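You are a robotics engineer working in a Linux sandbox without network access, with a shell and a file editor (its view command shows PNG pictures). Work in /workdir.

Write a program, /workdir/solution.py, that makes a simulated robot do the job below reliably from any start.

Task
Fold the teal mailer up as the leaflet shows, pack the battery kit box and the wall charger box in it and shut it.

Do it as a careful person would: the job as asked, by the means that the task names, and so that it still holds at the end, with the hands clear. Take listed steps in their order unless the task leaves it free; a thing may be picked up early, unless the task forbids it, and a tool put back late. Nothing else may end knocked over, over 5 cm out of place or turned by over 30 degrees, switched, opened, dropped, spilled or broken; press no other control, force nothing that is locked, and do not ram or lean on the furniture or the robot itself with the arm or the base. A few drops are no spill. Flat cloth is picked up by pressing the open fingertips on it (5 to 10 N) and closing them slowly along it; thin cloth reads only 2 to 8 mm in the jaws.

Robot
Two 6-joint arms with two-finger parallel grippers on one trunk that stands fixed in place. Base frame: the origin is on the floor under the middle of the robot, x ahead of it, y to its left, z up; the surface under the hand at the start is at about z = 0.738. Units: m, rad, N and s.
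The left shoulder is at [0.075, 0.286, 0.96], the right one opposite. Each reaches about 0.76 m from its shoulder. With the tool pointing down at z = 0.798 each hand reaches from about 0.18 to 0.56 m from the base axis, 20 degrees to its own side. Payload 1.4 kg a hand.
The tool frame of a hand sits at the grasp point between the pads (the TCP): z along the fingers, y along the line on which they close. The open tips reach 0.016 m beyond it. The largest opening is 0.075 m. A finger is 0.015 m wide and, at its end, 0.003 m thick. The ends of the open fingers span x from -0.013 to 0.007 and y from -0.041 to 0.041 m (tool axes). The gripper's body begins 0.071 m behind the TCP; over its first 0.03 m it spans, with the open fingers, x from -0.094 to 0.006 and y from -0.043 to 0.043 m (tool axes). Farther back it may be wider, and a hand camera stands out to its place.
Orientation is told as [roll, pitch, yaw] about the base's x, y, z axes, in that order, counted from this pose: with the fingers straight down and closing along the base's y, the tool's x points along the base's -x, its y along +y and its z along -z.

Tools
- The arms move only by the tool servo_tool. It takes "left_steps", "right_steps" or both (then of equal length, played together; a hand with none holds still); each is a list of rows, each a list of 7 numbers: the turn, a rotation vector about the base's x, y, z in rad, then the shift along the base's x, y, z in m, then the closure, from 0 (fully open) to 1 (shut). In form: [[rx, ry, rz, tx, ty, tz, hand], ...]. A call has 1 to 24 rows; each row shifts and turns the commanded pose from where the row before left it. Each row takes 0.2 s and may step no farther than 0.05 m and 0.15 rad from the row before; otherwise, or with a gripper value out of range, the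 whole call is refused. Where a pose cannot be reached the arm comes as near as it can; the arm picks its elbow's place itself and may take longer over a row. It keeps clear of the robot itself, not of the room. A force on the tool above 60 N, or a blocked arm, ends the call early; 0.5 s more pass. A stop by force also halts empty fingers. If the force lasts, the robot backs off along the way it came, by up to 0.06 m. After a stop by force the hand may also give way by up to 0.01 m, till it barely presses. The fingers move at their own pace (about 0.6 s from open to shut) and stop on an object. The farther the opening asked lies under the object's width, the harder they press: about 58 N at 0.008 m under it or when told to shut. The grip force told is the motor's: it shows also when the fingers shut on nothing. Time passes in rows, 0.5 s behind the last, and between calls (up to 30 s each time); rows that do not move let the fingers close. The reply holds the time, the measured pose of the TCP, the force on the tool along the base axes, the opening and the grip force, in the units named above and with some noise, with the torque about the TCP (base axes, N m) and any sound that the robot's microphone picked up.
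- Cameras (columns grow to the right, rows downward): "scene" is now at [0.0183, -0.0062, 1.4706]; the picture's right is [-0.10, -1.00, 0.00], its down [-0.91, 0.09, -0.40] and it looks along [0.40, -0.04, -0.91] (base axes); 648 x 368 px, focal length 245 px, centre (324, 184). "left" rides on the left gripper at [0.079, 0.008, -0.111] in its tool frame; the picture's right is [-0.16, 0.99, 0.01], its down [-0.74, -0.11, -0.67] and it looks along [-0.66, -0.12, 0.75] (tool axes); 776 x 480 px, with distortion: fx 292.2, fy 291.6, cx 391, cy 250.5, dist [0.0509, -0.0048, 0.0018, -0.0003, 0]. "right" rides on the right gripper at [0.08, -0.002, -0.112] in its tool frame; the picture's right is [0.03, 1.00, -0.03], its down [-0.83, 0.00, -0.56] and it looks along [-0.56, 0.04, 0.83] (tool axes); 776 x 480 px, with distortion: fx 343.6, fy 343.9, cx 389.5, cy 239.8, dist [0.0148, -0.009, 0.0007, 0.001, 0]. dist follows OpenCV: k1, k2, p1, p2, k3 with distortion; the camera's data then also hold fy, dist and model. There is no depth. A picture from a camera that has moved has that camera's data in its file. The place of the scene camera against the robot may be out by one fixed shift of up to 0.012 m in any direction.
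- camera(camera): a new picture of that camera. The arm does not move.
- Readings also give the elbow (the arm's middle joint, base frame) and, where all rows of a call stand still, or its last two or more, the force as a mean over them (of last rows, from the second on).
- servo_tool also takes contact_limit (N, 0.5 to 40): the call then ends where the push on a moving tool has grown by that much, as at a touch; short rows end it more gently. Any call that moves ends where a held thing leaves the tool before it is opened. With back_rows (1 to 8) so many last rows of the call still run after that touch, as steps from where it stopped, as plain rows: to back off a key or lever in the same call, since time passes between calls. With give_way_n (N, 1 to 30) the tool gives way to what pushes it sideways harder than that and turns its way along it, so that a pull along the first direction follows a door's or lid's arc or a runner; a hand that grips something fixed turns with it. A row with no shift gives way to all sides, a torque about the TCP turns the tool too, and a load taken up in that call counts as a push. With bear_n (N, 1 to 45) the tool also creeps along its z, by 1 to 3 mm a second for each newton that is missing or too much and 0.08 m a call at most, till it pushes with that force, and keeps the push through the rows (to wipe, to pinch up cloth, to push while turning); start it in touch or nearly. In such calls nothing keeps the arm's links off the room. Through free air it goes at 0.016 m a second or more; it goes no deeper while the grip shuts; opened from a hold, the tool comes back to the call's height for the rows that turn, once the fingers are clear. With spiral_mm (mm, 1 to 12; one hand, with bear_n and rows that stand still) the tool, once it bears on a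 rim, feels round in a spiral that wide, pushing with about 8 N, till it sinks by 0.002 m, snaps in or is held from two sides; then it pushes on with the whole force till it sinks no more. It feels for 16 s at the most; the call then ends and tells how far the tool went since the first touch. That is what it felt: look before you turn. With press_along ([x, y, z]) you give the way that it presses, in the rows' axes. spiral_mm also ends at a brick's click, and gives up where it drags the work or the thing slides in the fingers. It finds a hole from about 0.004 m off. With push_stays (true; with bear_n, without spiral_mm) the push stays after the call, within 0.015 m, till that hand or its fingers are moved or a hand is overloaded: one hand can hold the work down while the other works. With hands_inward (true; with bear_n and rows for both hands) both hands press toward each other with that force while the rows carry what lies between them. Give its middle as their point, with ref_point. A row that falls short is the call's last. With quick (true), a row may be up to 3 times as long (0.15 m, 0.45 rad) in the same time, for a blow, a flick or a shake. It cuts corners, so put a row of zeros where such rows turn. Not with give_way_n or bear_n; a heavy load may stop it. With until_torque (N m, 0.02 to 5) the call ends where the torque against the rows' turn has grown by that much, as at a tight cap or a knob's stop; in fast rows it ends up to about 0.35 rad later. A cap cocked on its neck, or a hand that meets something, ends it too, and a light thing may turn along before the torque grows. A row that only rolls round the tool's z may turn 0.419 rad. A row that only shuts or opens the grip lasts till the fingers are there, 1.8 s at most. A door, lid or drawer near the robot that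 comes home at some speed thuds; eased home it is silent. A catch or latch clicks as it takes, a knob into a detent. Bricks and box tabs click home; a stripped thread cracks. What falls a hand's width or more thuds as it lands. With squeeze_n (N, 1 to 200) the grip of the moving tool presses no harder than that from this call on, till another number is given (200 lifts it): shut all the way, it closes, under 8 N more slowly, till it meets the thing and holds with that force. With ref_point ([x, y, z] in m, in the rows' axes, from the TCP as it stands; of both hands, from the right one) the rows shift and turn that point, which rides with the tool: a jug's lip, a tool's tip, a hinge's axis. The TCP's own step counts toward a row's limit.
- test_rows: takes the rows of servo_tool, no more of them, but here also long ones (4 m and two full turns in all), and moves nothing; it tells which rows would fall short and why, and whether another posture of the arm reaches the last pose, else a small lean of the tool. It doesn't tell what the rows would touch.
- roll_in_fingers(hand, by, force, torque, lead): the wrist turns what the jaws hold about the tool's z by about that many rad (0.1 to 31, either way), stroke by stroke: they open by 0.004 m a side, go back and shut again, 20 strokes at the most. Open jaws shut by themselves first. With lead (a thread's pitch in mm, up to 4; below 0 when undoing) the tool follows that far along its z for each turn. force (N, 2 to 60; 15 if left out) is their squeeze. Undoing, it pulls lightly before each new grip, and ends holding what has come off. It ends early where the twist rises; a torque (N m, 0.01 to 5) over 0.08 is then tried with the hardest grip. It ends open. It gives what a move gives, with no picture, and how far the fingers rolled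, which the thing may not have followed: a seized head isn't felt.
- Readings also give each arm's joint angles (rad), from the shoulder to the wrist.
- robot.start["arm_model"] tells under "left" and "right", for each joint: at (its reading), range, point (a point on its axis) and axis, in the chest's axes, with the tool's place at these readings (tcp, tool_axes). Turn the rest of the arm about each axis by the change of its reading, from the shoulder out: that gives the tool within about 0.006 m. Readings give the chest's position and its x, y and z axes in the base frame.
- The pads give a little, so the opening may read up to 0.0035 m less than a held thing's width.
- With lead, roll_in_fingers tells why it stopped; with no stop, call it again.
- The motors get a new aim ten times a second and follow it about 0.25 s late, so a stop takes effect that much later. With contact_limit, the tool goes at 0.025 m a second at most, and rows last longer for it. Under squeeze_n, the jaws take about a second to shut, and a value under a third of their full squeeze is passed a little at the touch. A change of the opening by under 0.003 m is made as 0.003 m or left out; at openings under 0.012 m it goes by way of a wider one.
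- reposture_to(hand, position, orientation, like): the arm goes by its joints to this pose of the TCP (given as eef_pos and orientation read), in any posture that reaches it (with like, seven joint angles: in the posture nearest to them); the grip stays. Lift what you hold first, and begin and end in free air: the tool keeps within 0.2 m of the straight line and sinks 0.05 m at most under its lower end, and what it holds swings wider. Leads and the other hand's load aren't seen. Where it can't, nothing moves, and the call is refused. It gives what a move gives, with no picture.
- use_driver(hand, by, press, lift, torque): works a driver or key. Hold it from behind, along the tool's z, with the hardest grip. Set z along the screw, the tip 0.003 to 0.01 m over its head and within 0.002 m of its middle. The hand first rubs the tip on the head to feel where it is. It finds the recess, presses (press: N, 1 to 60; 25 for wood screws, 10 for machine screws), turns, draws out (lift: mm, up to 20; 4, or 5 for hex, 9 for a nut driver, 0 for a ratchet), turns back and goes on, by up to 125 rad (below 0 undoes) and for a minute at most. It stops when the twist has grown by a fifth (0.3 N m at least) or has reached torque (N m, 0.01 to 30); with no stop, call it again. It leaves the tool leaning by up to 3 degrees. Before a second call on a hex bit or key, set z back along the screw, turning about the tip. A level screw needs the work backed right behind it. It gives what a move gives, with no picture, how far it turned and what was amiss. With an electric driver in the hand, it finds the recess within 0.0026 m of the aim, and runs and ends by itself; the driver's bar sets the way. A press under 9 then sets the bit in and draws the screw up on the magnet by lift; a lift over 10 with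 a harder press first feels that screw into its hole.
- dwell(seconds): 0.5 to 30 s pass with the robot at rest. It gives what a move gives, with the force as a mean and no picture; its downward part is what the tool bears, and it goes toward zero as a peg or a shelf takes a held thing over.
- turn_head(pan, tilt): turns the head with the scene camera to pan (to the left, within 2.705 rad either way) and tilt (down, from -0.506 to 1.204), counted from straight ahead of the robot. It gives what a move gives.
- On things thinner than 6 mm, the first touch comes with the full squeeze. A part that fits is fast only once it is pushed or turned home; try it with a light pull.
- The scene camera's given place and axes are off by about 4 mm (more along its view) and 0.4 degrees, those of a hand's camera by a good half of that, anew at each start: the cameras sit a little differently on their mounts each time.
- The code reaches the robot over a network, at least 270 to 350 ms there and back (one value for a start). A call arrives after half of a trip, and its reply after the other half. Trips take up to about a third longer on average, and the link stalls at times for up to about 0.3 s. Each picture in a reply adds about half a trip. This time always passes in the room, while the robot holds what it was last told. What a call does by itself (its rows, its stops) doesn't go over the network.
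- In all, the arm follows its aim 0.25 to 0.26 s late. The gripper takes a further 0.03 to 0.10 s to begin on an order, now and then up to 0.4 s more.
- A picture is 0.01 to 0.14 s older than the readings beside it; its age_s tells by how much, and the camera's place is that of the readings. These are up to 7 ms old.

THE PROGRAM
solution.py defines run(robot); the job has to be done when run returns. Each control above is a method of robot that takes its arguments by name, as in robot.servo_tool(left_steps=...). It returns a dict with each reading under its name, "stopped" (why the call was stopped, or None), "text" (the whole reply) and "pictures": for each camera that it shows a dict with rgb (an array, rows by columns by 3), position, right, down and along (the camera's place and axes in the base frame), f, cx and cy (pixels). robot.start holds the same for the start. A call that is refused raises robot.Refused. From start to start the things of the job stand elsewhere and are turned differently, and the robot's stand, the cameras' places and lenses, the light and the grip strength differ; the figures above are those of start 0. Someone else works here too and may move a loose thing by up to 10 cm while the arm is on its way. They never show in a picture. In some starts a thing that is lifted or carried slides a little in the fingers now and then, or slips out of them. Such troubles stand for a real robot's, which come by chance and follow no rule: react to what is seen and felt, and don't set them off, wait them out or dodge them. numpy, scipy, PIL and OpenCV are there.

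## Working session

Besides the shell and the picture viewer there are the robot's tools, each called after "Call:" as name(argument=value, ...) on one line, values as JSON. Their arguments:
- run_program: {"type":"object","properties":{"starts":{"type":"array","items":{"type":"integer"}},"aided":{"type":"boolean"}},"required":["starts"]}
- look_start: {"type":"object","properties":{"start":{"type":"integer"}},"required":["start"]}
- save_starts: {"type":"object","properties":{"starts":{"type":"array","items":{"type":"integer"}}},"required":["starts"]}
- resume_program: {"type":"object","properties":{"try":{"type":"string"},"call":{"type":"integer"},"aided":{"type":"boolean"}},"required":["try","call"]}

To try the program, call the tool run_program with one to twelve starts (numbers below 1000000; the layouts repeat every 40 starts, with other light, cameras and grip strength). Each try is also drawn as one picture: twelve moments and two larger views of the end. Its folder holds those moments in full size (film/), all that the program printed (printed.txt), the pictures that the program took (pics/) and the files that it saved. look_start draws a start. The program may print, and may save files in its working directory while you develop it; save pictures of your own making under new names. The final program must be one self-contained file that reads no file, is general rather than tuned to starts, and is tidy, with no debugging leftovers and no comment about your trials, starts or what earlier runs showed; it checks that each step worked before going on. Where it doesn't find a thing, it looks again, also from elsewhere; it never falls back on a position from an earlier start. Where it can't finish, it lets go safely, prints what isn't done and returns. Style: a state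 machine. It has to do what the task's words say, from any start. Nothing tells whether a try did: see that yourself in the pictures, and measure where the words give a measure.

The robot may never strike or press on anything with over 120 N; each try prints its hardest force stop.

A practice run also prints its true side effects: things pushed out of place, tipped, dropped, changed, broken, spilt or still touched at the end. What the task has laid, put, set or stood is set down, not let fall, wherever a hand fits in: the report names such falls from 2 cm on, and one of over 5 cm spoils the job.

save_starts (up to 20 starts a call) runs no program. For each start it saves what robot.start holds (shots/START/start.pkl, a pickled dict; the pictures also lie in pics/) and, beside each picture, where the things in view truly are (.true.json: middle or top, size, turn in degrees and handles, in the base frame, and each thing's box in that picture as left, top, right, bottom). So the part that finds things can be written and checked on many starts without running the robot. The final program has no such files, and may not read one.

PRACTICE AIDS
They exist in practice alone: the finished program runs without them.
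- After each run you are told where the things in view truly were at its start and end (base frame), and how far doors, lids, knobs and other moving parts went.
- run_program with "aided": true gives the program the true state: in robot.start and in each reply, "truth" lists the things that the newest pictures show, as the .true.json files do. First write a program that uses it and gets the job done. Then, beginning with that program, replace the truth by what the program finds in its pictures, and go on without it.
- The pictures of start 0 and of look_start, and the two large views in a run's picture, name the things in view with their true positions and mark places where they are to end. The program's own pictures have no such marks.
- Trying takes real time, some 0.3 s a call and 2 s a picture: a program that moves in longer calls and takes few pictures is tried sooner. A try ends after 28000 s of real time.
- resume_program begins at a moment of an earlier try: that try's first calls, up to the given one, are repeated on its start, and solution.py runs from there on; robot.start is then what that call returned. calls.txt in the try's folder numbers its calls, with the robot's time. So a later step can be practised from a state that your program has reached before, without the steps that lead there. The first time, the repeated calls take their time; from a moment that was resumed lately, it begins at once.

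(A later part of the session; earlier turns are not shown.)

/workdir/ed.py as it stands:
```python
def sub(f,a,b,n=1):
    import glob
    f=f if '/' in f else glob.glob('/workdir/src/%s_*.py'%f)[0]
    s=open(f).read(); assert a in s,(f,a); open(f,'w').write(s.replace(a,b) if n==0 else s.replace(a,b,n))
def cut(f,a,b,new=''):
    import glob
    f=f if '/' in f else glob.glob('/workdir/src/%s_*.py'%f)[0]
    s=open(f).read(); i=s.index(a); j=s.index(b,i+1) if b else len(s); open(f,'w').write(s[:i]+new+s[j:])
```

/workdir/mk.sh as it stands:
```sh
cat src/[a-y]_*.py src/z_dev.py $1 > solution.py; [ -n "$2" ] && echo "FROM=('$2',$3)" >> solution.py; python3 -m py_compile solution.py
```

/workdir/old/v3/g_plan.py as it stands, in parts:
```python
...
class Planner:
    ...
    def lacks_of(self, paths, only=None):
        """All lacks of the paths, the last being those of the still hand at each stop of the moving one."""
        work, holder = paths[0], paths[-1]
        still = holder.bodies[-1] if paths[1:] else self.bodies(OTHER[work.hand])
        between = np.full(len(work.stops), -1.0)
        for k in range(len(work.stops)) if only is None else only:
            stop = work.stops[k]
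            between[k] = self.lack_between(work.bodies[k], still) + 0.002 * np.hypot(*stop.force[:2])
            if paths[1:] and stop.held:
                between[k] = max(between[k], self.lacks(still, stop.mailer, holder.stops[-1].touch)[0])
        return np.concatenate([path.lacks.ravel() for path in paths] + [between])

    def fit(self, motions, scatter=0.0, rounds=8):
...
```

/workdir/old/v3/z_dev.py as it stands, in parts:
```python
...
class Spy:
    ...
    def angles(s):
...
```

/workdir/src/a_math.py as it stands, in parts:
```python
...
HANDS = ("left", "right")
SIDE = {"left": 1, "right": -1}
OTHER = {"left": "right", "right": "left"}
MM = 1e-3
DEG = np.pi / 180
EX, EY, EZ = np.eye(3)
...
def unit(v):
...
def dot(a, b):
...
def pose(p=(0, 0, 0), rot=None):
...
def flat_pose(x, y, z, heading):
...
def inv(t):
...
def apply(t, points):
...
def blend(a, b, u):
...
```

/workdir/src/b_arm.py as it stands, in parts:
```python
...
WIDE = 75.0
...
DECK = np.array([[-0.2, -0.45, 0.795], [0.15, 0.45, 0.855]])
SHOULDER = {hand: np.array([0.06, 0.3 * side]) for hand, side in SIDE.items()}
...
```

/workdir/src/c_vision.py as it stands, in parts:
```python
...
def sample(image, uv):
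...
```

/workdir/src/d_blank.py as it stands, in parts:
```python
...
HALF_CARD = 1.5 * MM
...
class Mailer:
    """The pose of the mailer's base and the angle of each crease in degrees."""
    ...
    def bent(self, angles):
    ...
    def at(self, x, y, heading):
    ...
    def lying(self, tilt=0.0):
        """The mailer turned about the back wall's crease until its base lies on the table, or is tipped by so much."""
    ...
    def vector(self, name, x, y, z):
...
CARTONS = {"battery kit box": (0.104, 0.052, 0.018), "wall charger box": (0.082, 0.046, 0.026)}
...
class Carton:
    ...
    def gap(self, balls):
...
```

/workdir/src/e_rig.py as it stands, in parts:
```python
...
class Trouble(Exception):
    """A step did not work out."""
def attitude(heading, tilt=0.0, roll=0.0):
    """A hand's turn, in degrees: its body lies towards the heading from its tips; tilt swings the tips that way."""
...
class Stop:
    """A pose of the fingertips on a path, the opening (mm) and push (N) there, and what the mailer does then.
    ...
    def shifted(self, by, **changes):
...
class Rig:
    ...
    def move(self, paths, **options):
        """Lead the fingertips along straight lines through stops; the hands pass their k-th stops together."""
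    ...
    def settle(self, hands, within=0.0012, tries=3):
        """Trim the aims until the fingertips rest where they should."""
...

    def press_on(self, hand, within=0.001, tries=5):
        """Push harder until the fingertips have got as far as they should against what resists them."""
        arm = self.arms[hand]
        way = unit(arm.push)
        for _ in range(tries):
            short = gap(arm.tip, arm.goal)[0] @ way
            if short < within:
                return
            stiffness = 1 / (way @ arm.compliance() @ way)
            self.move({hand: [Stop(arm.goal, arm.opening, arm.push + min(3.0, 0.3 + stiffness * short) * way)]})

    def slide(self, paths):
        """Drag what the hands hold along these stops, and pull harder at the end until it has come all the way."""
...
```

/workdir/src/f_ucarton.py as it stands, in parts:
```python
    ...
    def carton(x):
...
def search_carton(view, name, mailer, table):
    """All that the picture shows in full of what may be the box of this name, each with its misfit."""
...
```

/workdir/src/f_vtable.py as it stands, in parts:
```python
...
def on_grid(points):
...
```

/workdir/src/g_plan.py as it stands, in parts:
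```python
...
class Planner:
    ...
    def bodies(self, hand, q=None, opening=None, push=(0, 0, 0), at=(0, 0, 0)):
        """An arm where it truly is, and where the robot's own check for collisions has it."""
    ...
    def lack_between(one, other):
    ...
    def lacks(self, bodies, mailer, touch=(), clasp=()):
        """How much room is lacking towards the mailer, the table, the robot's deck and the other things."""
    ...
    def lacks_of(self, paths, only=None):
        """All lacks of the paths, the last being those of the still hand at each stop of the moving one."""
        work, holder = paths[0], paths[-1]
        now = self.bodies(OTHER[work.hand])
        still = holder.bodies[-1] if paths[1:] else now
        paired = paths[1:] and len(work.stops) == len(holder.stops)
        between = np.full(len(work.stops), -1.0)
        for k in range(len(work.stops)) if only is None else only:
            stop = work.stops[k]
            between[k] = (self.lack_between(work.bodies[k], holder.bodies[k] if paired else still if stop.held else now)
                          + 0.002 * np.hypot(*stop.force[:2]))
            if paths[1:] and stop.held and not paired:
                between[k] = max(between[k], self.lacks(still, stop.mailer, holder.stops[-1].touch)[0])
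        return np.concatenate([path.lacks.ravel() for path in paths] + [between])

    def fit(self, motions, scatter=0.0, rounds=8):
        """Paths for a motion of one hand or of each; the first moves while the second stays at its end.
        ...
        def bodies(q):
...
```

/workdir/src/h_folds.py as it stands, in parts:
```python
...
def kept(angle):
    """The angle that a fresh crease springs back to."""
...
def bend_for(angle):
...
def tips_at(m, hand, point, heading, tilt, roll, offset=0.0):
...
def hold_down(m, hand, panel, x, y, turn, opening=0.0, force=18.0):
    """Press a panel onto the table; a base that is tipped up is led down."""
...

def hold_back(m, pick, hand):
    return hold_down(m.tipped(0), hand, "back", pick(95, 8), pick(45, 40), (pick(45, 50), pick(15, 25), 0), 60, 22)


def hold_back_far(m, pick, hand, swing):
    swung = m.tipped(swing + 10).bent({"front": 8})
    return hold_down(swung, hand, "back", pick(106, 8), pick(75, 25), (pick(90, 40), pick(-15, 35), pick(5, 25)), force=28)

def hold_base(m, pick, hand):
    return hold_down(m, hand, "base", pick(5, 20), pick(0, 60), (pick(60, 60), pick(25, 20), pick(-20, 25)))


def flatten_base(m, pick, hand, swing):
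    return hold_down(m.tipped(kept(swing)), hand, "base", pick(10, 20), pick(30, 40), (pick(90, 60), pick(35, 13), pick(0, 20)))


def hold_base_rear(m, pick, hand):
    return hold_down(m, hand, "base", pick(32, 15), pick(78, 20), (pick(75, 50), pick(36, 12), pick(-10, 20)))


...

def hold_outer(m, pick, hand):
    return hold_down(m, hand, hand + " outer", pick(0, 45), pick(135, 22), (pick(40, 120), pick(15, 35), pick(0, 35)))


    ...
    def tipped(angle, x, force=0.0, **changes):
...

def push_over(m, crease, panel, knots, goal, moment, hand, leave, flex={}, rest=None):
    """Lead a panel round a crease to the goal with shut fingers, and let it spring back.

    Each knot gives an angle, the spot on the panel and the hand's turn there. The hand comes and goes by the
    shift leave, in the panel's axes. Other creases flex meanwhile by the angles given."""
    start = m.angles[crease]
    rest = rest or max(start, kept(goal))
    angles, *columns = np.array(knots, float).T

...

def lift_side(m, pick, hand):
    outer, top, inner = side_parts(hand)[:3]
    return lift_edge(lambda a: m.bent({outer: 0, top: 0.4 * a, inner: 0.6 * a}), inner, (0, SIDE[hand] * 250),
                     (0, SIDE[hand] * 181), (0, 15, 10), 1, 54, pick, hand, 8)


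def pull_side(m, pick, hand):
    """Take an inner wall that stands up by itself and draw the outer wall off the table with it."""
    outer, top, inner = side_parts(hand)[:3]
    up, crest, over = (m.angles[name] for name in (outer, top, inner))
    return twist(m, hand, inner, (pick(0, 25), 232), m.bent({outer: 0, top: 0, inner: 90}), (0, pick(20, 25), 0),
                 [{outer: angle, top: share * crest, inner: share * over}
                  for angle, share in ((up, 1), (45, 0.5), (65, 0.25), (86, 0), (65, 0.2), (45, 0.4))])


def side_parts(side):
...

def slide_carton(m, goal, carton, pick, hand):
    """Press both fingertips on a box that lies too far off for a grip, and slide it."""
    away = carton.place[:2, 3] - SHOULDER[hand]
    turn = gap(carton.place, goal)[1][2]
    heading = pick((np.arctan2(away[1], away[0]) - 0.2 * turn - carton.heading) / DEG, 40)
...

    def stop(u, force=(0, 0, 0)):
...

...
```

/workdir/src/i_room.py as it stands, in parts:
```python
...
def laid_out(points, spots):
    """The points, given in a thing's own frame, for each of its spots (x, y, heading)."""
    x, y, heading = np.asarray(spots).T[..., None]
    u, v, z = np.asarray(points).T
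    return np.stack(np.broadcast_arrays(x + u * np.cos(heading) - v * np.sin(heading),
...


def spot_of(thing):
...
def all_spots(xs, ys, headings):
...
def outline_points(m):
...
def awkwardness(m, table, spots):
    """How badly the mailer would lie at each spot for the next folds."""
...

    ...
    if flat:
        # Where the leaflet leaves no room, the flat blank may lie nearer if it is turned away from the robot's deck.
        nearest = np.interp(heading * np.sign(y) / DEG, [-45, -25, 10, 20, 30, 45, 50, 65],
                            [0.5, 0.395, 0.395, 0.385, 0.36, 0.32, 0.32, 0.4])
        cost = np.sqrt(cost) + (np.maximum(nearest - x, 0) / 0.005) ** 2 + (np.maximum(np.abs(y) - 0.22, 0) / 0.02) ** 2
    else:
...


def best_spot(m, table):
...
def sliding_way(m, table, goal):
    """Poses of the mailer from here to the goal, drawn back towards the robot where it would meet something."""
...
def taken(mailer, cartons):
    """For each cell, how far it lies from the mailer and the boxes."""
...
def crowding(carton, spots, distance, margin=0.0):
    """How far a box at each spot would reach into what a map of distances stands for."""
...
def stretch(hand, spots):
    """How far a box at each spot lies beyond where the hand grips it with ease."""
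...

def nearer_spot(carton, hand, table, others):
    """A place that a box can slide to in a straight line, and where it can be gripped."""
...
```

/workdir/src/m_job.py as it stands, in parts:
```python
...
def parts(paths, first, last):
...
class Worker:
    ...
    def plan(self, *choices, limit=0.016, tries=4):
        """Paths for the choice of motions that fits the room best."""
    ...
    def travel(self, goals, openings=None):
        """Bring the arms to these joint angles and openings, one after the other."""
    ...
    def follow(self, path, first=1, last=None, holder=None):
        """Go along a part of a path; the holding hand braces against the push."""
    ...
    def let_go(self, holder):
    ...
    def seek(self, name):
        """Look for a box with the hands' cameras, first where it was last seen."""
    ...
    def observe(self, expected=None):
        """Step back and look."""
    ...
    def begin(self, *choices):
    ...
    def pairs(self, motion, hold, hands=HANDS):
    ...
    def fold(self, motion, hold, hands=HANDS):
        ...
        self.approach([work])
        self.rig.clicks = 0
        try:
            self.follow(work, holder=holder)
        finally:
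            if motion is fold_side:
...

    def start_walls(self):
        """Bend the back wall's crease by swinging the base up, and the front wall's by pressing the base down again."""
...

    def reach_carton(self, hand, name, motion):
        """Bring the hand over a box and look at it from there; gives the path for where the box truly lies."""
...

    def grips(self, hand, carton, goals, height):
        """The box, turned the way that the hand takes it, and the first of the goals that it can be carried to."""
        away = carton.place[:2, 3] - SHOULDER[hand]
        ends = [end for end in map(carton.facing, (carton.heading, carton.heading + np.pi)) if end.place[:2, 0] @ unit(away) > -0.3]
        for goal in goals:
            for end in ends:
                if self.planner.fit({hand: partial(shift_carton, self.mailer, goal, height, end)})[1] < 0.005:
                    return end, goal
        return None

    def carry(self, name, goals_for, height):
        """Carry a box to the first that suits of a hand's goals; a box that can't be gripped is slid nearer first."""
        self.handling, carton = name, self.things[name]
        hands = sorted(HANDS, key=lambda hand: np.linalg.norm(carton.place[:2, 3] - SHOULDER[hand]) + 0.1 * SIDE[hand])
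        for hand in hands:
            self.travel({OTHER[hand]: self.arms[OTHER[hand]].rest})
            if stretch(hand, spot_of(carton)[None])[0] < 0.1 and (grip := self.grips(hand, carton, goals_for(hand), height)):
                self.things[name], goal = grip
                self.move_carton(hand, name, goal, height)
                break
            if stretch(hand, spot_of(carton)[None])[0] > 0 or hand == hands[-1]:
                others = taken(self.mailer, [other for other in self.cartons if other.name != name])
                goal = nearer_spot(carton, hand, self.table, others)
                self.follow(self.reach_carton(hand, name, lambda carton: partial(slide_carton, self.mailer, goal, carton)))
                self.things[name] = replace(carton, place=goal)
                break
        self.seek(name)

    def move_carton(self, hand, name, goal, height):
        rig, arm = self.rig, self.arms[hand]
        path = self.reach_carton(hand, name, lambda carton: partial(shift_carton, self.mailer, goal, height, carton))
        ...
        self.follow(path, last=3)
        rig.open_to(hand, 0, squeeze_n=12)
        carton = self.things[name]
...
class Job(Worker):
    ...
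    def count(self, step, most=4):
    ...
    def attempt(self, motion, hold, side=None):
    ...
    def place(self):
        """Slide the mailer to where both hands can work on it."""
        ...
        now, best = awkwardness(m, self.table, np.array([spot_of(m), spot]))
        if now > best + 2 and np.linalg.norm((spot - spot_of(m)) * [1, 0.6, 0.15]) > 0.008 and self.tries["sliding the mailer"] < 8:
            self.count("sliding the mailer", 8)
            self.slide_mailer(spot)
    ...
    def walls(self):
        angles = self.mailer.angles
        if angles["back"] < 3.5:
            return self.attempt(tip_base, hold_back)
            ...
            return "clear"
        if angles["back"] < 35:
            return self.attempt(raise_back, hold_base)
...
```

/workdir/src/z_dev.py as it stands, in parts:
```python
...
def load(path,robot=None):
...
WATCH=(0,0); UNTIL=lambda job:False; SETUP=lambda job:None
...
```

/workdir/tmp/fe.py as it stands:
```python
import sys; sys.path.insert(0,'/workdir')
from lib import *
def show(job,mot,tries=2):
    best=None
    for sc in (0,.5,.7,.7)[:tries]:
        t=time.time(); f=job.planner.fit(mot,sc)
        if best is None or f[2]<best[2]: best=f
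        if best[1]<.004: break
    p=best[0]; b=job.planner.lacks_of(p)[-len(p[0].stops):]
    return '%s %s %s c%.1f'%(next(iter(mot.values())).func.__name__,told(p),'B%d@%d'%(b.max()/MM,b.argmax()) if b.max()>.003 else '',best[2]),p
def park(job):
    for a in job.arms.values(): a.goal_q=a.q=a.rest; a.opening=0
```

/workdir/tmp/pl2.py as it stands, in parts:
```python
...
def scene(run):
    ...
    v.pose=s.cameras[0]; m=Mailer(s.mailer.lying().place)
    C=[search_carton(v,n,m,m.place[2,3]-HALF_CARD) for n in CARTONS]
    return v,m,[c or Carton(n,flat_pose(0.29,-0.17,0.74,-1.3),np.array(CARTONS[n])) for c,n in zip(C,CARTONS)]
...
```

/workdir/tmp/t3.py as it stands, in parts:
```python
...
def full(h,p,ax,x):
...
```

```bash
cd /workdir && cp -r src src_bak_093 && python3 - <<'E'
from ed import *
cut('h','def hold_back(m, pick, hand):','def hold_base(m','''def hold_back(m, pick, hand):
    return hold_down(m.tipped(m.angles["back"]), hand, "back", pick(106, 8), pick(60, 40),
                     (pick(90, 40), pick(-15, 35), pick(5, 25)), force=28)


''')
cut('h','def flatten_base(','def hold_base_rear','')
cut('h','def hold_outer(','def push_over(','''def hold_corner(diagonal, m, pick, hand):
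    """Set the fingertips on the table in the corner between an ear and a side wall; two opposite corners cage the blank."""
    heading, tilt = pick(30, 110), pick(5, 22)

    def stop(room, height=0.0, **changes):
        point = m.point("base", diagonal * SIDE[hand] * (67 + room), SIDE[hand] * (166 + room), height - 1.5 + 0.1 * abs(tilt))
        return Stop(tips_at(m, hand, point, heading, tilt, 0), mailer=m, touch=(*side_parts(hand), "table"), speed=0.05, **changes)

    return [stop(15, 40), stop(15, 12, exact=True), stop(15, force=-2 * EZ), stop(5, force=-2.5 * EZ)]


def hold_front(m, pick, hand):
    """Pinch the front wall from above."""
    y, tilt, upright = SIDE[hand] * pick(45, 20), pick(15, 30), pick(max(m.angles["front"], 72), 20)

    def stop(angle, opening, **changes):
        now = m.bent({"front": angle})
        tips = tips_at(m, hand, now.point("front", -128, y), 90, tilt, upright - 90) @ pose(0.009 * EZ)
        return Stop(tips, opening, mailer=now, touch=("front",), speed=0.06, **changes)

    around = stop(m.angles["front"], 50)
    return [around.shifted(0.05 * EZ), around.shifted(0.025 * EZ), around, stop(upright, 0, pause=2)]


def drag(hold, way, pick, hand):
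    """Slide the mailer through a list of its poses."""
    *down, held = hold(way[0], pick, hand)
    held.force = np.multiply(held.force, not held.clasp)
    moves = [now.place @ inv(way[0].place) for now in way]
    spots = [apply(move, held.pose[:3, 3]) for move in moves]
    pulls = [held.force - 0.6 * held.force[2] * unit(b - a) for a, b in zip(spots, spots[1:])]

    def moved(stop, move, **changes):
        return replace(stop, pose=move @ stop.pose, mailer=Mailer(move @ stop.mailer.place, stop.mailer.angles), pause=0, **changes)

    return [*down, held, *(moved(held, move, force=pull) for move, pull in zip(moves[1:], pulls)),
            *(moved(stop, moves[-1]) for stop in (held, *down[::-1]))]


def lift_edge(bend, start, panel, edge, hinge, heading, finger, resistance, goals, pick, hand):
    """Press one pad against the edge of a panel and lift it by friction to each goal, so that its crease keeps an angle.

    On the table only the very end of the pad gets hold, and only if its lower corner leads."""
    m, tilt, roll = bend(0), pick(12, 12), pick(15, 25)
    axle = m.point("base", *hinge, -1)
    span = m.point(panel, *edge, -1) - axle
    radius, out = np.linalg.norm(span), unit(span)

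    def stop(angle, inward=0.0, upward=0.0, sunk=0.0, opening=59.0, **changes):
        ray, lift = (np.cos(a * DEG) * out + np.sin(a * DEG) * EZ for a in (angle, angle + 90))
        tips = tips_at(m, hand, axle + radius * ray + 0.1 * tilt * MM * EZ, heading - 10 * finger, tilt,
                       finger * np.interp(angle, [40, 80], [5, roll]), finger * 29.5) @ pose(sunk * EZ)
        return replace(Stop(tips, opening, upward * lift - inward * ray, bend(angle), (panel, "base", "table"), speed=0.05), **changes)

    def off(at, mailer):
        return at.shifted(0.012 * out, mailer=mailer)

    stops, hard = [], min(3 * resistance, 10.5)
    for goal in goals:
        sunk, rest = min(radius * np.sin(start * DEG) - 0.004, 0.016), kept(goal - 4)
        if sunk < 0.003:
            down = stop(0, opening=WIDE)
            stops += [down.shifted(0.03 * EZ), down.shifted(0.01 * EZ, exact=True), down.shifted(0.001 * EZ), stop(0, 0, -1),
                      stop(0, hard, -2, pause=1), stop(0.2 / radius, hard, 1, speed=0.02),
                      stop(0.7 / radius, hard, 0.6 * resistance, speed=0.03, then="check_hold"),
                      *(stop(angle, hard, resistance) for angle in np.linspace(1.3 / radius, goal, 3)),
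                      stop((goal + rest) / 2, 0.4 * hard, 0.4 * resistance), stop(rest), off(stop(rest), bend(rest))]
        else:
            first = stop(start, sunk=sunk)
            stops += [off(first, bend(start)).shifted(0.02 * EZ), off(first, bend(start)), first]
            for angle in np.linspace(start + 3, goal, 6):
                lift = resistance * np.interp(angle, [start, bend_for(start)], [0.3, 1])
                stops.append(stop(angle, lift / np.tan((angle + 12) * DEG), lift, sunk))
            stops += [stop(angle, sunk=sunk) for angle in np.linspace(goal, rest - 4, 4)[1:]]
            stops.append(off(stops[-1], bend(rest)))
        start = rest
    return stops


def swing_base(m, pick, hand):
    """Bend the back wall's crease by lifting the front edge, while the back wall is held on the table."""
    y, start = SIDE[hand] * pick(55, 28), m.angles["back"]
    return lift_edge(m.tipped, start, "front", (-135.5, y), (66.4, y), 90, -1, 1.9, (34, pick(82, 20))[int(start > 4):], pick, hand)


def lift_front(m, pick, hand):
    y, start = SIDE[hand] * pick(45, 18), m.angles["front"]
    return lift_edge(lambda a: m.bent({"front": a}), start, "front", (-135.5, y), (-66.4, y), 90, -1, 4,
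                     (48, 92)[int(start > 9):], pick, hand)


''')
cut('h','def lift_side(','def pull_side','''def lift_side(m, pick, hand):
    outer, top, inner = side_parts(hand)[:3]
    x, side = pick(0, 8), SIDE[hand]
    return lift_edge(lambda a: m.bent({outer: 0, top: 0.4 * a, inner: 0.6 * a}), 0, inner, (x, side * 250), (x, side * 181),
                     0, 1, 2.8, [54], pick, hand)


''')
s=open('src/h_folds.py').read()
s=s[:s.index('def slide_carton')]+'''def draw_carton(m, goal, carton, pick, hand):
    """Hook both fingertips over the far edge of a box that lies too far off for a grip, and draw it nearer."""
    far = far_side(carton, hand)
    hold = pose(carton.size * (far / 2 + EZ), attitude(np.arctan2(far[1], far[0]) / DEG, pick(32, 20))) @ pose([-0.006, 0, 0.011])
    opening, beyond = 0.5 * (carton.size[1::-1] @ np.abs(far[:2])) / MM, pose(0.007 * far)

    def stop(u, off=np.eye(4), force=(0, 0, 0)):
        return Stop(blend(carton.place, goal, u) @ off @ hold, opening, force, m, (carton.name, "table"), speed=0.05)

    first, last, pull = stop(0, beyond), stop(1, beyond), unit(goal[:3, 3] - carton.place[:3, 3]) - EZ
    return [first.shifted(0.045 * EZ), first.shifted(0.02 * EZ, exact=True), replace(first, then="steady"),
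            *(stop(u, force=pull) for u in (0, 0.5, 1)), last, last.shifted(0.045 * EZ)]
'''
open('src/h_folds.py','w').write(s)
s=open('src/i_room.py').read()
s=s[:s.index('def nearer_spot')]+'''def far_side(carton, hand):
    """The one of a box's four sides that faces away from the arm, in its own axes."""
    return max((EX, -EX, EY, -EY), key=lambda side: (carton.place[:2, :3] @ side) @ unit(carton.place[:2, 3] - SHOULDER[hand])
               + 0.25 * abs(side[1]))


def nearer_spot(carton, hand, table, others):
    """A place that a box can be drawn to by its far side, and where it can be gripped."""
    moves = all_spots(np.arange(-0.2, 0.05, 0.01), np.arange(-0.2, 0.21, 0.01), range(-45, 46, 15))
    length, start, room = np.hypot(*moves.T[:2]), spot_of(carton), np.minimum(table.plain, others - 0.008)
    askew = 1 + dot(laid_out([far_side(carton, hand)], np.outer(start[2] + moves[:, 2] / 2, EZ))[:, 0, :2], unit(moves[:, :2]))
    cost = (np.maximum(stretch(hand, start + moves), 0) / 0.01 + length / 0.1 + np.abs(moves[:, 2]) * 0.3 / (length + 0.01)
            + sum(crowding(carton, start + u * moves, room) for u in (0.2, 0.4, 0.6, 0.8, 1)) / 0.008 + 10 * (length < 0.03)
            + (askew / 0.08) ** 2)
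    x, y, heading = start + moves[cost.argmin()]
    return flat_pose(x, y, table.z, heading)
'''
open('src/i_room.py','w').write(s)
cut('i',"        # Where the leaflet leaves no room","    else:\n        beside",'''        # The front edge must lie on the table and leave room for the hand, and nothing may swing up under the robot's deck.
        edge = laid_out([(-0.135, 0.05, 0), (-0.135, -0.05, 0)], spots)
        room = np.minimum(edge[..., 0] - 0.205, sample(table.rim, on_grid(edge)) - 0.015).max(1)
        room = np.minimum(room, laid_out(outline_points(Mailer(np.eye(4))), spots)[..., 0].min(1) - DECK[1, 0] - 0.008)
        cost = np.sqrt(cost) + (np.maximum(-room, 0) / 0.004) ** 2 + (np.maximum(np.abs(y) - 0.22, 0) / 0.02) ** 2
''')
sub('i',"    x, y, heading = np.asarray(spots).T\n    flat =","    flat =")
sub('i',"np.maximum(np.abs(y) - 0.22, 0)","np.maximum(np.abs(spots[:, 1]) - 0.22, 0)")
cut('m','    def start_walls(self):','    def reach_carton','''    def flatten(self):
        """Tip the mailer back onto its base."""
        holder, = self.plan(*({hand: partial(hold_base, self.mailer)} for hand in HANDS))
        self.hold(holder)
        self.let_go(holder)
        self.observe(self.mailer.lying())

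    def slide_mailer(self, spot):
        m = self.mailer.lying()
        way = sliding_way(m, self.table, spot)
        if m.angles["lid"] > 25 and self.filled:
            holds = [dict.fromkeys(HANDS, hold_rim)]
        elif any(map(m.latched, HANDS)):
            holds = [{hand: hold_wall} for hand in filter(m.latched, HANDS)]
        elif m.angles["front"] > 25:
            holds = [{hand: hold_front} for hand in HANDS]
        else:
            holds = [dict.fromkeys(HANDS, partial(hold_corner, 1 if m.heading + spot[2] > 0 else -1))]
        paths = self.begin(*({hand: partial(drag, hold, way) for hand, hold in choice.items()} for choice in holds))
        self.passed += way
        self.rig.move(parts(paths, 1, 2))
        self.rig.settle([path.hand for path in paths], 0.002, 2)
        self.rig.move(parts(paths, 2, 4))
        self.rig.slide(parts(paths, 4, -4))
        self.rig.move(parts(paths, -4, None))
        self.observe(way[-1])

''')
cut('m','    def grips(self','    def move_carton','''    def grips(self, hand, carton, goals, height):
        """The box, turned the way that the hand takes it, and the first of the goals that it can be carried to."""
        def fits(end, goal):
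            return self.planner.fit({hand: partial(shift_carton, self.mailer, goal, height, end)})[1] < 0.005

        away = unit(carton.place[:2, 3] - SHOULDER[hand])
        ends = [end for end in map(carton.facing, (carton.heading, carton.heading + np.pi))
                if end.place[:2, 0] @ away > -0.3 and fits(end, pose((0.035 - height) * EZ) @ end.place)]
        return next(((end, goal) for goal, end in product(goals, ends) if fits(end, goal)), None)

    def carry(self, name, goals_for, height):
        """Carry a box to the first that suits of a hand's goals; a box that can't be gripped is drawn nearer instead."""
        self.handling, carton = name, self.things[name]
        distance = {hand: np.linalg.norm(carton.place[:2, 3] - SHOULDER[hand]) for hand in HANDS}
        for hand in sorted(HANDS, key=lambda hand: distance[hand] + 0.1 * SIDE[hand]):
            if stretch(hand, spot_of(carton)[None])[0] < 0.11:
                self.travel({OTHER[hand]: self.arms[OTHER[hand]].rest})
                if grip := self.grips(hand, carton, goals_for(hand), height):
                    self.things[name], goal = grip
                    self.move_carton(hand, name, goal, height)
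                    break
        else:
            hand = min(HANDS, key=distance.get)
            self.travel({OTHER[hand]: self.arms[OTHER[hand]].rest})
            goal = nearer_spot(carton, hand, self.table, taken(self.mailer, [other for other in self.cartons if other is not carton]))
            self.follow(self.reach_carton(hand, name, lambda carton: partial(draw_carton, self.mailer, goal, carton)))
            self.things[name] = replace(carton, place=goal)
        self.seek(name)

''')
sub('m',"""        def fits(end, goal):
            return self.planner.fit({hand: partial(shift_carton, self.mailer, goal, height, end)})[1] < 0.005
""","""        def fits(end, goal, height):
            return self.planner.fit({hand: partial(shift_carton, self.mailer, goal, height, end)})[1] < 0.005
""")
sub('m',"fits(end, pose((0.035 - height) * EZ) @ end.place)]","fits(end, end.place, 0.02)]")
sub('m',"if fits(end, goal)), None)","if fits(end, goal, height)), None)")
sub('m',"squeeze_n=12","squeeze_n=7")
cut('m','        if angles["back"] < 3.5:','        if angles["back"] < 35:','''        if angles["back"] < 16:
            return self.attempt(swing_base, hold_back)
        if self.mailer.tilt > 4:
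            self.count("laying the base flat")
            self.flatten()
            # A lid that has not come up was caught under the leaflet's edge.
            self.table.margin += 0.012 * (self.mailer.angles["back"] < 16)
            return "clear"
        if angles["front"] < 25:
            return self.attempt(lift_front, hold_base)
''')
sub('m',"""> 0.008 and self.tries["sliding the mailer"] < 8:""","""> 0.008 and self.mailer.tilt < 10 and self.tries["sliding the mailer"] < 12:""")
sub('m','self.count("sliding the mailer", 8)','self.count("sliding the mailer", 12)')
sub('e',"    def press_on(self","""    def check_hold(self, hand, stop):
        if np.linalg.norm(gap(self.arms[hand].tip, stop.pose)[0]) > 0.022:
            raise Trouble("the finger has slipped off the edge")

    def press_on(self""")
E
cat > tmp/pl3.py <<'E'
exec(open('fe.py').read())
for r in sys.argv[1:]:
    f=sorted(glob.glob('/workdir/runs/%s/ck_*.pkl'%r))[0]
    job=load(f); m=job.mailer; T=job.table; park(job)
    T.__dict__.setdefault('margin',0.012)
    for n in CARTONS: job.things.pop(n,None)
    a=best_spot(m,T); ra=m.at(*a).bent(dict(back=30,front=44)); b=best_spot(ra,T)
    print(r,*['%.3f %.2f %d c%.1f;'%(*s[:2],s[2]/DEG,awkwardness(k,T,s[None])[0]) for s,k in ((a,m),(b,ra))])
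    way=sliding_way(m,T,a)
    print('  ',show(job,{h:partial(drag,partial(hold_corner,1 if m.heading+a[2]>0 else -1),way) for h in HANDS})[0])
    for mm,mo,ho in ((m.at(*a),swing_base,hold_back),(m.at(*a).bent(dict(back=30)),lift_front,hold_base)):
        job.mailer=mm
        for h in HANDS:
            t=time.time(); print('  ',show(job,job.pairs(mo,ho,[h])[0],1)[0],'%.0fs'%(time.time()-t))
    for h in HANDS: print('  ',show(job,{h:partial(drag,hold_front,sliding_way(ra,T,b))},1)[0])
E
cd tmp && python3 pl3.py 093_start9 093_start1 093_start18 093_start23
```

```text
093_start9 0.405 0.13 4 c0.5; 0.425 0.06 0 c0.0;
   drag l[30,5] r[30,6]  c0.0
   swing_base l[50,94,14,37] r[99,92,50,20,12]R17@0 B24@22 c32.8 5s
   swing_base r[63,72,16,13] l[108,44,57,11,24]  c2.1 3s
   lift_front l[45,12,15] r[5,0,60,25,-20] B93@6 c243.2 1s
   lift_front r[39,24,32] l[24,51,52,41,-6] B24@21 c27.5 4s
   drag l[44,10,71]  c0.6
   drag r[45,15,72]  c0.0
093_start1 0.365 0.07 4 c3.1; 0.425 0.13 0 c0.7;
   drag l[40,5] r[30,5]  c0.1
   swing_base l[76,85,9,39] r[111,81,64,-3,-18] B21@21 c27.5 3s
   swing_base r[66,77,15,22] l[106,76,69,0,12]  c1.1 3s
   lift_front l[45,12,15] r[5,0,60,25,-20] B85@7 c232.2 1s
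   lift_front r[45,23,25] l[8,53,63,33,4] B3@8 c4.7 4s
   drag l[45,15,72]  c0.0
   drag r[45,15,72]  c0.0
093_start18 0.325 0.07 -24 c16.2; 0.375 0.04 -16 c28.8;
   drag l[44,-1] r[16,-1]  c1.2
   swing_base l[81,71,22,16]D3@14 r[102,69,93,-11,7]  c3.3 4s
   swing_base r[27,74,20,32]D36@12 l[103,96,52,20,30]R11@0 B13@18 c70.6 5s
   lift_front l[36,19,0]D23@14 r[7,-36,33,37,-5]D7@2 B87@4 c227.0 2s
   lift_front r[29,23,-7]D38@12 l[5,53,7,19,-3] B73@19 c160.2 2s
   drag l[59,2,88]D3@2  c2.6
   drag r[38,-13,91]R4@0 D10@2  c9.7
093_start23 0.385 0.19 -24 c7.4; 0.415 0.01 -4 c3.5;
   drag l[30,5] r[53,18]  c0.7
   swing_base l[40,84,8,17] r[106,77,73,12,9]  c1.8 4s
   swing_base r[55,82,12,15]R33@21 l[106,60,90,-15,5] B105@19 c247.2 1s
   lift_front l[60,6,4]R4@12 r[25,60,1,11,5] B28@5 c48.8 4s
   lift_front r[62,6,18] l[-3,14,91,45,4]R7@0 B46@4 c69.1 4s
   drag l[38,17,80]  c0.7
   drag r[45,15,72]  c0.0
```

```bash
cd /workdir && python3 - <<'E'
from ed import *
cut('h','def lift_edge(','def push_over(','''def lift_edge(bend, panel, edge, hinge, heading, finger, resistance, goal, pick, hand):
    """Press one pad against the edge of a lying panel and lift it by friction, so that its crease keeps an angle.

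    Only the very end of the pad gets hold, and only if it stands nearly upright and its lower corner leads."""
    m, tilt, hard = bend(0), pick(12, 12), 3 * resistance
    axle = m.point("base", *hinge, -1)
    span = m.point(panel, *edge, -1) - axle
    radius, out = np.linalg.norm(span), unit(span)

    def stop(angle, inward=0.0, upward=0.0, opening=59.0, speed=0.05, **changes):
        ray, lift = (np.cos(a * DEG) * out + np.sin(a * DEG) * EZ for a in (angle, angle + 90))
        tips = tips_at(m, hand, axle + radius * ray + 0.1 * tilt * MM * EZ, heading - 10 * finger, tilt, 5 * finger, 29.5 * finger)
        return Stop(tips, opening, upward * lift - inward * ray, bend(angle), (panel, "base", "table"), speed=speed, **changes)

    down, rest = stop(0, opening=WIDE), kept(goal - 4)
    return [down.shifted(0.03 * EZ), down.shifted(0.01 * EZ, exact=True), down.shifted(0.001 * EZ), stop(0, 0, -1),
            stop(0, hard, -2, pause=1), stop(0.2 / radius, hard, 1, speed=0.02),
            stop(0.7 / radius, hard, 0.6 * resistance, speed=0.03, then="check_hold"),
            *(stop(angle, hard, resistance) for angle in np.linspace(1.3 / radius, goal, 3)),
            stop((goal + rest) / 2, 0.4 * hard, 0.4 * resistance), stop(rest), stop(rest).shifted(0.012 * out)]


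def raise_front(m, pick, hand):
    """Swing the base up about the back wall's crease; then pinch the front wall and keep it upright while the base comes down."""
    y, swing, tilt, roll = SIDE[hand] * pick(55, 28), pick(84, 18), pick(15, 25), pick(-15, 25)
    start, stops = m.angles["back"], []
    if start < 4:
        start, stops = kept(29), lift_edge(m.tipped, "front", (-135.5, y), (66.4, y), 90, -1, 1.9, 34, pick, hand)

    def stop(now, lean, opening=0.0, aside=0.0, **changes):
        tips = tips_at(m, hand, now.point("front", -135.5, y), 90, tilt, lean, aside) @ pose(0.016 * EZ)
        tips[2, 3] = max(tips[2, 3], m.hinge[2] + 0.005)
        return Stop(tips, opening, mailer=now, touch=("front", "table"), speed=0.06, **changes)

    def pushed(angle, lift=0.0):
        now = m.tipped(angle).bent({"front": m.angles["front"] + 3.5 * lift})
        force = now.vector("base", lift / np.tan((angle + 15) * DEG), 0, lift)
        return stop(now, np.interp(angle, [25, 70], [-8, roll]), 46, -24, force=force)

    def pinched(back, front, tipped=None, **changes):
        now = m.bent({"back": back, "front": front}).lying(back if tipped is None else tipped)
        return stop(now, now.tilt + front - 90, held=tipped is None, **changes)

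    before, back = pushed(start).shifted(-0.012 * m.level[:, 0]), kept(swing)
    sprung = stop(m.bent({"back": back, "front": kept(95)}).lying(), -12, 44, held=False)
    return [*(stops or [before.shifted(0.035 * EZ)]), before, pushed(start),
            *(pushed(angle, np.interp(angle, [start, bend_for(start)], [0.7, 1.9])) for angle in np.linspace(start + 4, swing, 6)),
            pushed(64, 1.4), pinched(62, 5, pause=2, then="check_pinch"), pinched(50, 35), pinched(back + 5, 55),
            pinched(back, 75, 17), pinched(back, 95, 0, force=-2 * EZ), sprung, sprung.shifted(0.035 * EZ)]


''')
sub('h',"""(x, side * 181),
                     0, 1, 2.8, [54], pick, hand)""","""(x, side * 181),
                     0, 1, 2.8, 54, pick, hand)""")
sub('h',"inner: 0.6 * a}), 0, inner,","inner: 0.6 * a}), inner,")
sub('e',"    def press_on(self","""    def check_pinch(self, hand, stop):
        if self.arms[hand].width < 0.0008:
            raise Trouble("the fingers have missed the card")

    def press_on(self""")
cut('m','        if angles["back"] < 16:','        if angles["back"] < 35:','''        if angles["back"] < 16 or angles["front"] < 25:
            self.attempt(raise_front, hold_back)
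            # A lid that has not come up was caught under the leaflet's edge.
            self.table.margin += 0.012 * (self.mailer.angles["back"] < 16 and self.mailer.angles["front"] > 25)
            return "clear"
        if self.mailer.tilt > 4:
            self.count("laying the base flat")
            self.flatten()
            return "clear"
''')
sub('m',"""        self.rig.clicks = 0
        try:
            self.follow(work, holder=holder)
""","""        self.rig.clicks, held = 0, sum(stop.held for stop in work.stops)
        try:
            self.follow(work, last=held, holder=holder)
""")
sub('m',"""        self.let_go(holder)
        self.observe(work.stops[-1].mailer)
""","""        self.let_go(holder)
        if work.stops[held:]:
            self.follow(work, held)
        self.observe(work.stops[-1].mailer)
""")
cut('g',"        now = self.bodies(OTHER[work.hand])","        return np.concatenate([path","""        still = holder.bodies[-1] if paths[1:] else self.bodies(OTHER[work.hand])
        paired = paths[1:] and len(work.stops) == len(holder.stops)
        between = np.full(len(work.stops), -1.0)
        for k in range(sum(stop.held for stop in work.stops)) if only is None else only:
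            stop = work.stops[k]
            between[k] = self.lack_between(work.bodies[k], holder.bodies[k] if paired else still) + 0.002 * np.hypot(*stop.force[:2])
            if paths[1:] and not paired:
                between[k] = max(between[k], self.lacks(still, stop.mailer, holder.stops[-1].touch)[0])
""")
sub('tmp/pl3.py',"((m.at(*a),swing_base,hold_back),(m.at(*a).bent(dict(back=30)),lift_front,hold_base))","((m.at(*a),raise_front,hold_back),)")
sub('tmp/pl3.py',"    for h in HANDS: print('  ',show(job,{h:partial(drag,hold_front,sliding_way(ra,T,b))},1)[0])\n","")
E
cd tmp && (python3 pl3.py 093_start9 093_start1 093_start18 093_start23 > a.log & python3 pl3.py 064_start0 064_start10 064_start22 064_start28; wait; cat a.log)
```

```text
093_start9 0.405 0.13 4 c0.5; 0.425 0.06 0 c0.0;
   drag l[30,5] r[30,6]  c0.0
   raise_front l[32,70,8,-33,6] r[112,93,89,13,-11]R5@0  c5.1 4s
   raise_front r[71,85,21,-16,19] l[110,58,88,13,15]  c1.6 4s
093_start1 0.365 0.07 4 c3.1; 0.425 0.13 0 c0.7;
   drag l[40,5] r[30,5]  c0.1
   raise_front l[46,71,16,-18,14] r[103,77,93,7,2]  c1.4 3s
   raise_front r[72,80,29,-21,20] l[108,54,66,-5,6]  c1.6 3s
093_start18 0.325 0.07 -24 c16.2; 0.375 0.04 -16 c28.8;
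   drag l[44,-1] r[16,-1]  c1.2
   raise_front l[80,74,30,-22,21] r[106,65,78,-12,-1]  c3.1 3s
   raise_front r[55,84,15,-15,12]D48@13 l[106,60,90,-15,5] B120@18 c252.0 1s
093_start23 0.385 0.19 -24 c7.4; 0.415 0.01 -4 c3.5;
   drag l[30,5] r[53,18]  c0.7
   raise_front l[41,70,17,-15,7] r[104,63,65,14,6]  c2.7 4s
   raise_front r[64,68,28,-39,24]D16@13 l[102,96,88,20,-13] B27@9 c39.0 5sTraceback (most recent call last):
  File "/workdir/tmp/pl3.py", line 4, in <module>
    job=load(f); m=job.mailer; T=job.table; park(job)
  File "/workdir/src/z_dev.py", line 43, in load
    n,st=pickle.load(open(path,'rb')); job=rich(st)
    ^^^^
ValueError: too many values to unpack (expected 2)
```

```bash
cd /workdir && python3 - <<'E'
from ed import *
sub('tmp/pl2.py',"C=[search_carton(v,n,m,m.place[2,3]-HALF_CARD) for n in CARTONS]","C=[min(search_carton(v,n,m,m.place[2,3]-HALF_CARD),key=lambda p:p[0],default=(0,None))[1] for n in CARTONS]")
E
python3 tmp/pl2.py 064_start0 064_start10 064_start18 064_start22 064_start23 064_start28 064_start37 093_start1
```

```text
064_start0 0.315 0.12 -16 c12.7; 0.425 0.07 0 c0.0; 0.9s
064_start10 0.395 0.15 8 c2.3; 0.425 0.06 -4 c1.8; 0.8s
064_start18 0.325 0.07 -24 c16.2; 0.405 0.09 0 c7.6; 0.8s
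064_start22 0.355 0.07 -16 c5.6; 0.425 0.16 0 c1.7; 0.8s
064_start23 0.385 0.19 -24 c7.1; 0.415 0.01 -4 c3.5; 0.8s
064_start28 0.405 0.09 4 c0.6; 0.425 0.07 0 c0.0; 0.8s
064_start37 0.395 0.12 4 c0.7; 0.425 0.07 0 c0.0; 0.9s
093_start1 0.365 0.07 4 c3.1; 0.425 0.13 0 c0.7; 0.8s
```

View /workdir/tmp/m.png

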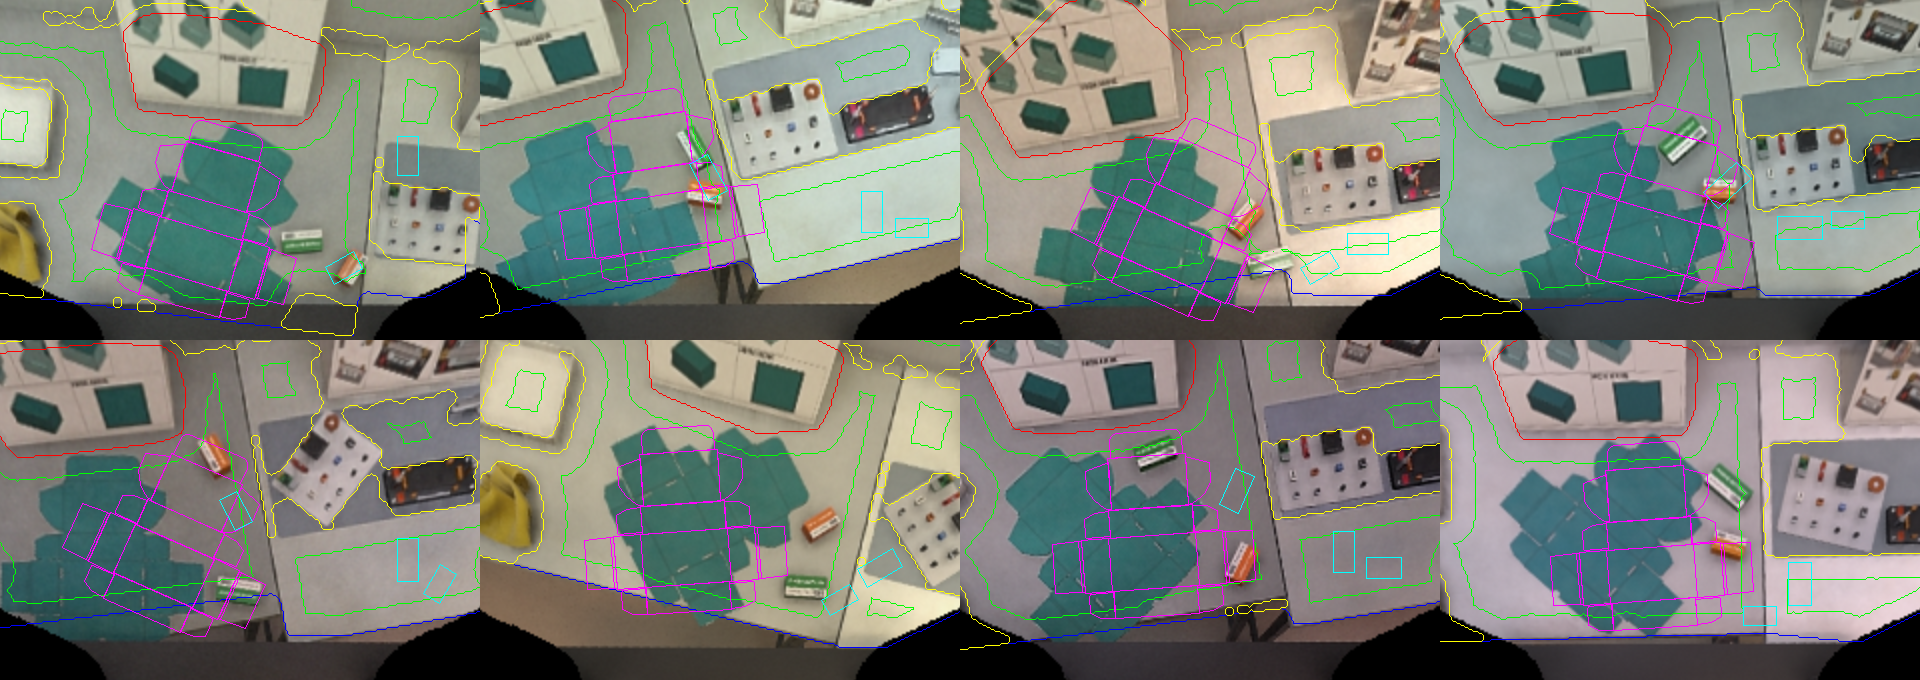

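```bash
cd /workdir && python3 - <<'E'
from ed import *
sub('h',"""stop(0, 0, -1),
            stop(0, hard, -2, pause=1)""","""stop(0, 0, -2),
            stop(0, hard, -3, pause=1)""")
E
cat > exp/w2.py <<'E'
MOST=1; STEP=True; WATCH=(202,900,'scene')
UNTIL=lambda job: job.tries['crease front']>0
E
sh mk.sh exp/w2.py 093_start5 198
```

```text
(no output)
```

Call:
resume_program(try="093_start5", call=198, aided=true)

```text
start 5: the program ran to its end; ended at 584 s after 101 calls; force stops 0; side effects: none; picture: runs/099_start5/film.png
truly, at the start (base frame, m): teal mailer middle [0.388, 0.237, 0.735], turned -88.0 degrees; battery kit box middle [0.305, -0.188, 0.743], turned 89.0 degrees; teal mailer inside top [0.392, 0.237, 0.736], turned -88.0 degrees; wall charger box middle [0.553, -0.145, 0.746], turned -173.0 degrees; teal mailer front wall middle [0.287, 0.234, 0.735], turned to 0.0 degrees (shut 90.0, open 0.0); teal mailer right front ear middle [0.293, 0.099, 0.735], turned to -0.0 degrees (shut 90.0, open 0.0); teal mailer right outer wall middle [0.393, 0.094, 0.735], turned to 0.0 degrees (shut 90.0, open 0.0); teal mailer back wall middle [0.489, 0.24, 0.735], turned to -0.0 degrees (shut 90.0, open 0.0); teal mailer right wall top middle [0.394, 0.056, 0.735], turned to 0.0 degrees (shut 90.0, open 0.0); teal mailer left front ear middle [0.284, 0.368, 0.735], turned to -0.0 degrees (shut 90.0, open 0.0); teal mailer left outer wall middle [0.383, 0.38, 0.735], turned to 0.0 degrees (shut 90.0, open 0.0); teal mailer right back ear middle [0.492, 0.105, 0.735], turned to 0.0 degrees (shut 90.0, open 0.0); teal mailer right inner wall middle [0.395, 0.019, 0.735], turned to 0.0 degrees (shut 90.0, open 0.0); teal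 mailer left wall top middle [0.382, 0.418, 0.735], turned to 0.0 degrees (shut 90.0, open 0.0); teal mailer left back ear middle [0.483, 0.375, 0.735], turned to 0.0 degrees (shut 90.0, open 0.0); lens ring middle [0.491, -0.418, 0.749], turned -83.0 degrees
truly, at the end (base frame, m): teal mailer middle [0.437, 0.099, 0.735], turned -98.0 degrees; battery kit box middle [0.375, -0.338, 0.744], turned -1.0 degrees; teal mailer inside top [0.441, 0.099, 0.736], turned -98.0 degrees; teal mailer right lid wing middle [0.472, -0.03, 0.868], turned to 1.4 degrees (shut 90.0, open 0.0); teal mailer tuck flap middle [0.466, 0.095, 0.96], turned to 0.0 degrees (shut 90.0, open 0.0); teal mailer left lid wing middle [0.506, 0.214, 0.868], turned to 0.2 degrees (shut 90.0, open 0.0); teal mailer lid middle [0.49, 0.092, 0.867], turned to 16.8 degrees (shut 90.0, open 0.0); teal mailer left front ear middle [0.379, 0.242, 0.768], turned to -16.9 degrees (shut 90.0, open 0.0); teal mailer right back ear middle [0.489, -0.044, 0.768], turned to -5.9 degrees (shut 90.0, open 0.0); teal mailer right front ear middle [0.342, -0.023, 0.768], turned to -16.9 degrees (shut 90.0, open 0.0); teal mailer left back ear middle [0.526, 0.223, 0.768], turned to -5.9 degrees (shut 90.0, open 0.0); teal mailer left outer wall middle [0.457, 0.241, 0.735], turned to 0.1 degrees (shut 90.0, open 0.0); teal mailer front wall middle [0.369, 0.109, 0.769], turned to 87.0 degrees (shut 90.0, open 0.0); teal mailer right outer wall middle [0.417, -0.042, 0.735], turned to 0.0 degrees (shut 90.0, open 0.0); teal mailer right wall top middle [0.412, -0.08, 0.735], turned to 0.1 degrees (shut 90.0, open 0.0); teal mailer left wall top middle [0.462, 0.278, 0.735], turned to -0.4 degrees (shut 90.0,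 open 0.0)
truly, parts that move: teal mailer front wall turns from 90 (shut) to 0 (open) degrees: 0 at the start, -0.1 to 149.8 on the way, 87 at the end; teal mailer right front ear turns from 90 (shut) to 0 (open) degrees: -0 at the start, -38.1 to -0 on the way, -16.9 at the end; teal mailer right outer wall turns from 90 (shut) to 0 (open) degrees: 0 at the start, -0.1 to 3.6 on the way, 0 at the end; teal mailer back wall turns from 90 (shut) to 0 (open) degrees: -0 at the start, -0 to 145.8 on the way, 87.6 at the end; teal mailer right wall top turns from 90 (shut) to 0 (open) degrees: 0 at the start, 0 to 0.2 on the way, 0.1 at the end; teal mailer left front ear turns from 90 (shut) to 0 (open) degrees: -0 at the start, -38.1 to -0 on the way, -16.9 at the end; teal mailer left outer wall turns from 90 (shut) to 0 (open) degrees: 0 at the start, 0 to 3.9 on the way, 0.1 at the end; teal mailer right back ear turns from 90 (shut) to 0 (open) degrees: 0 at the start, -17.9 to 0.8 on the way, -5.9 at the end
```

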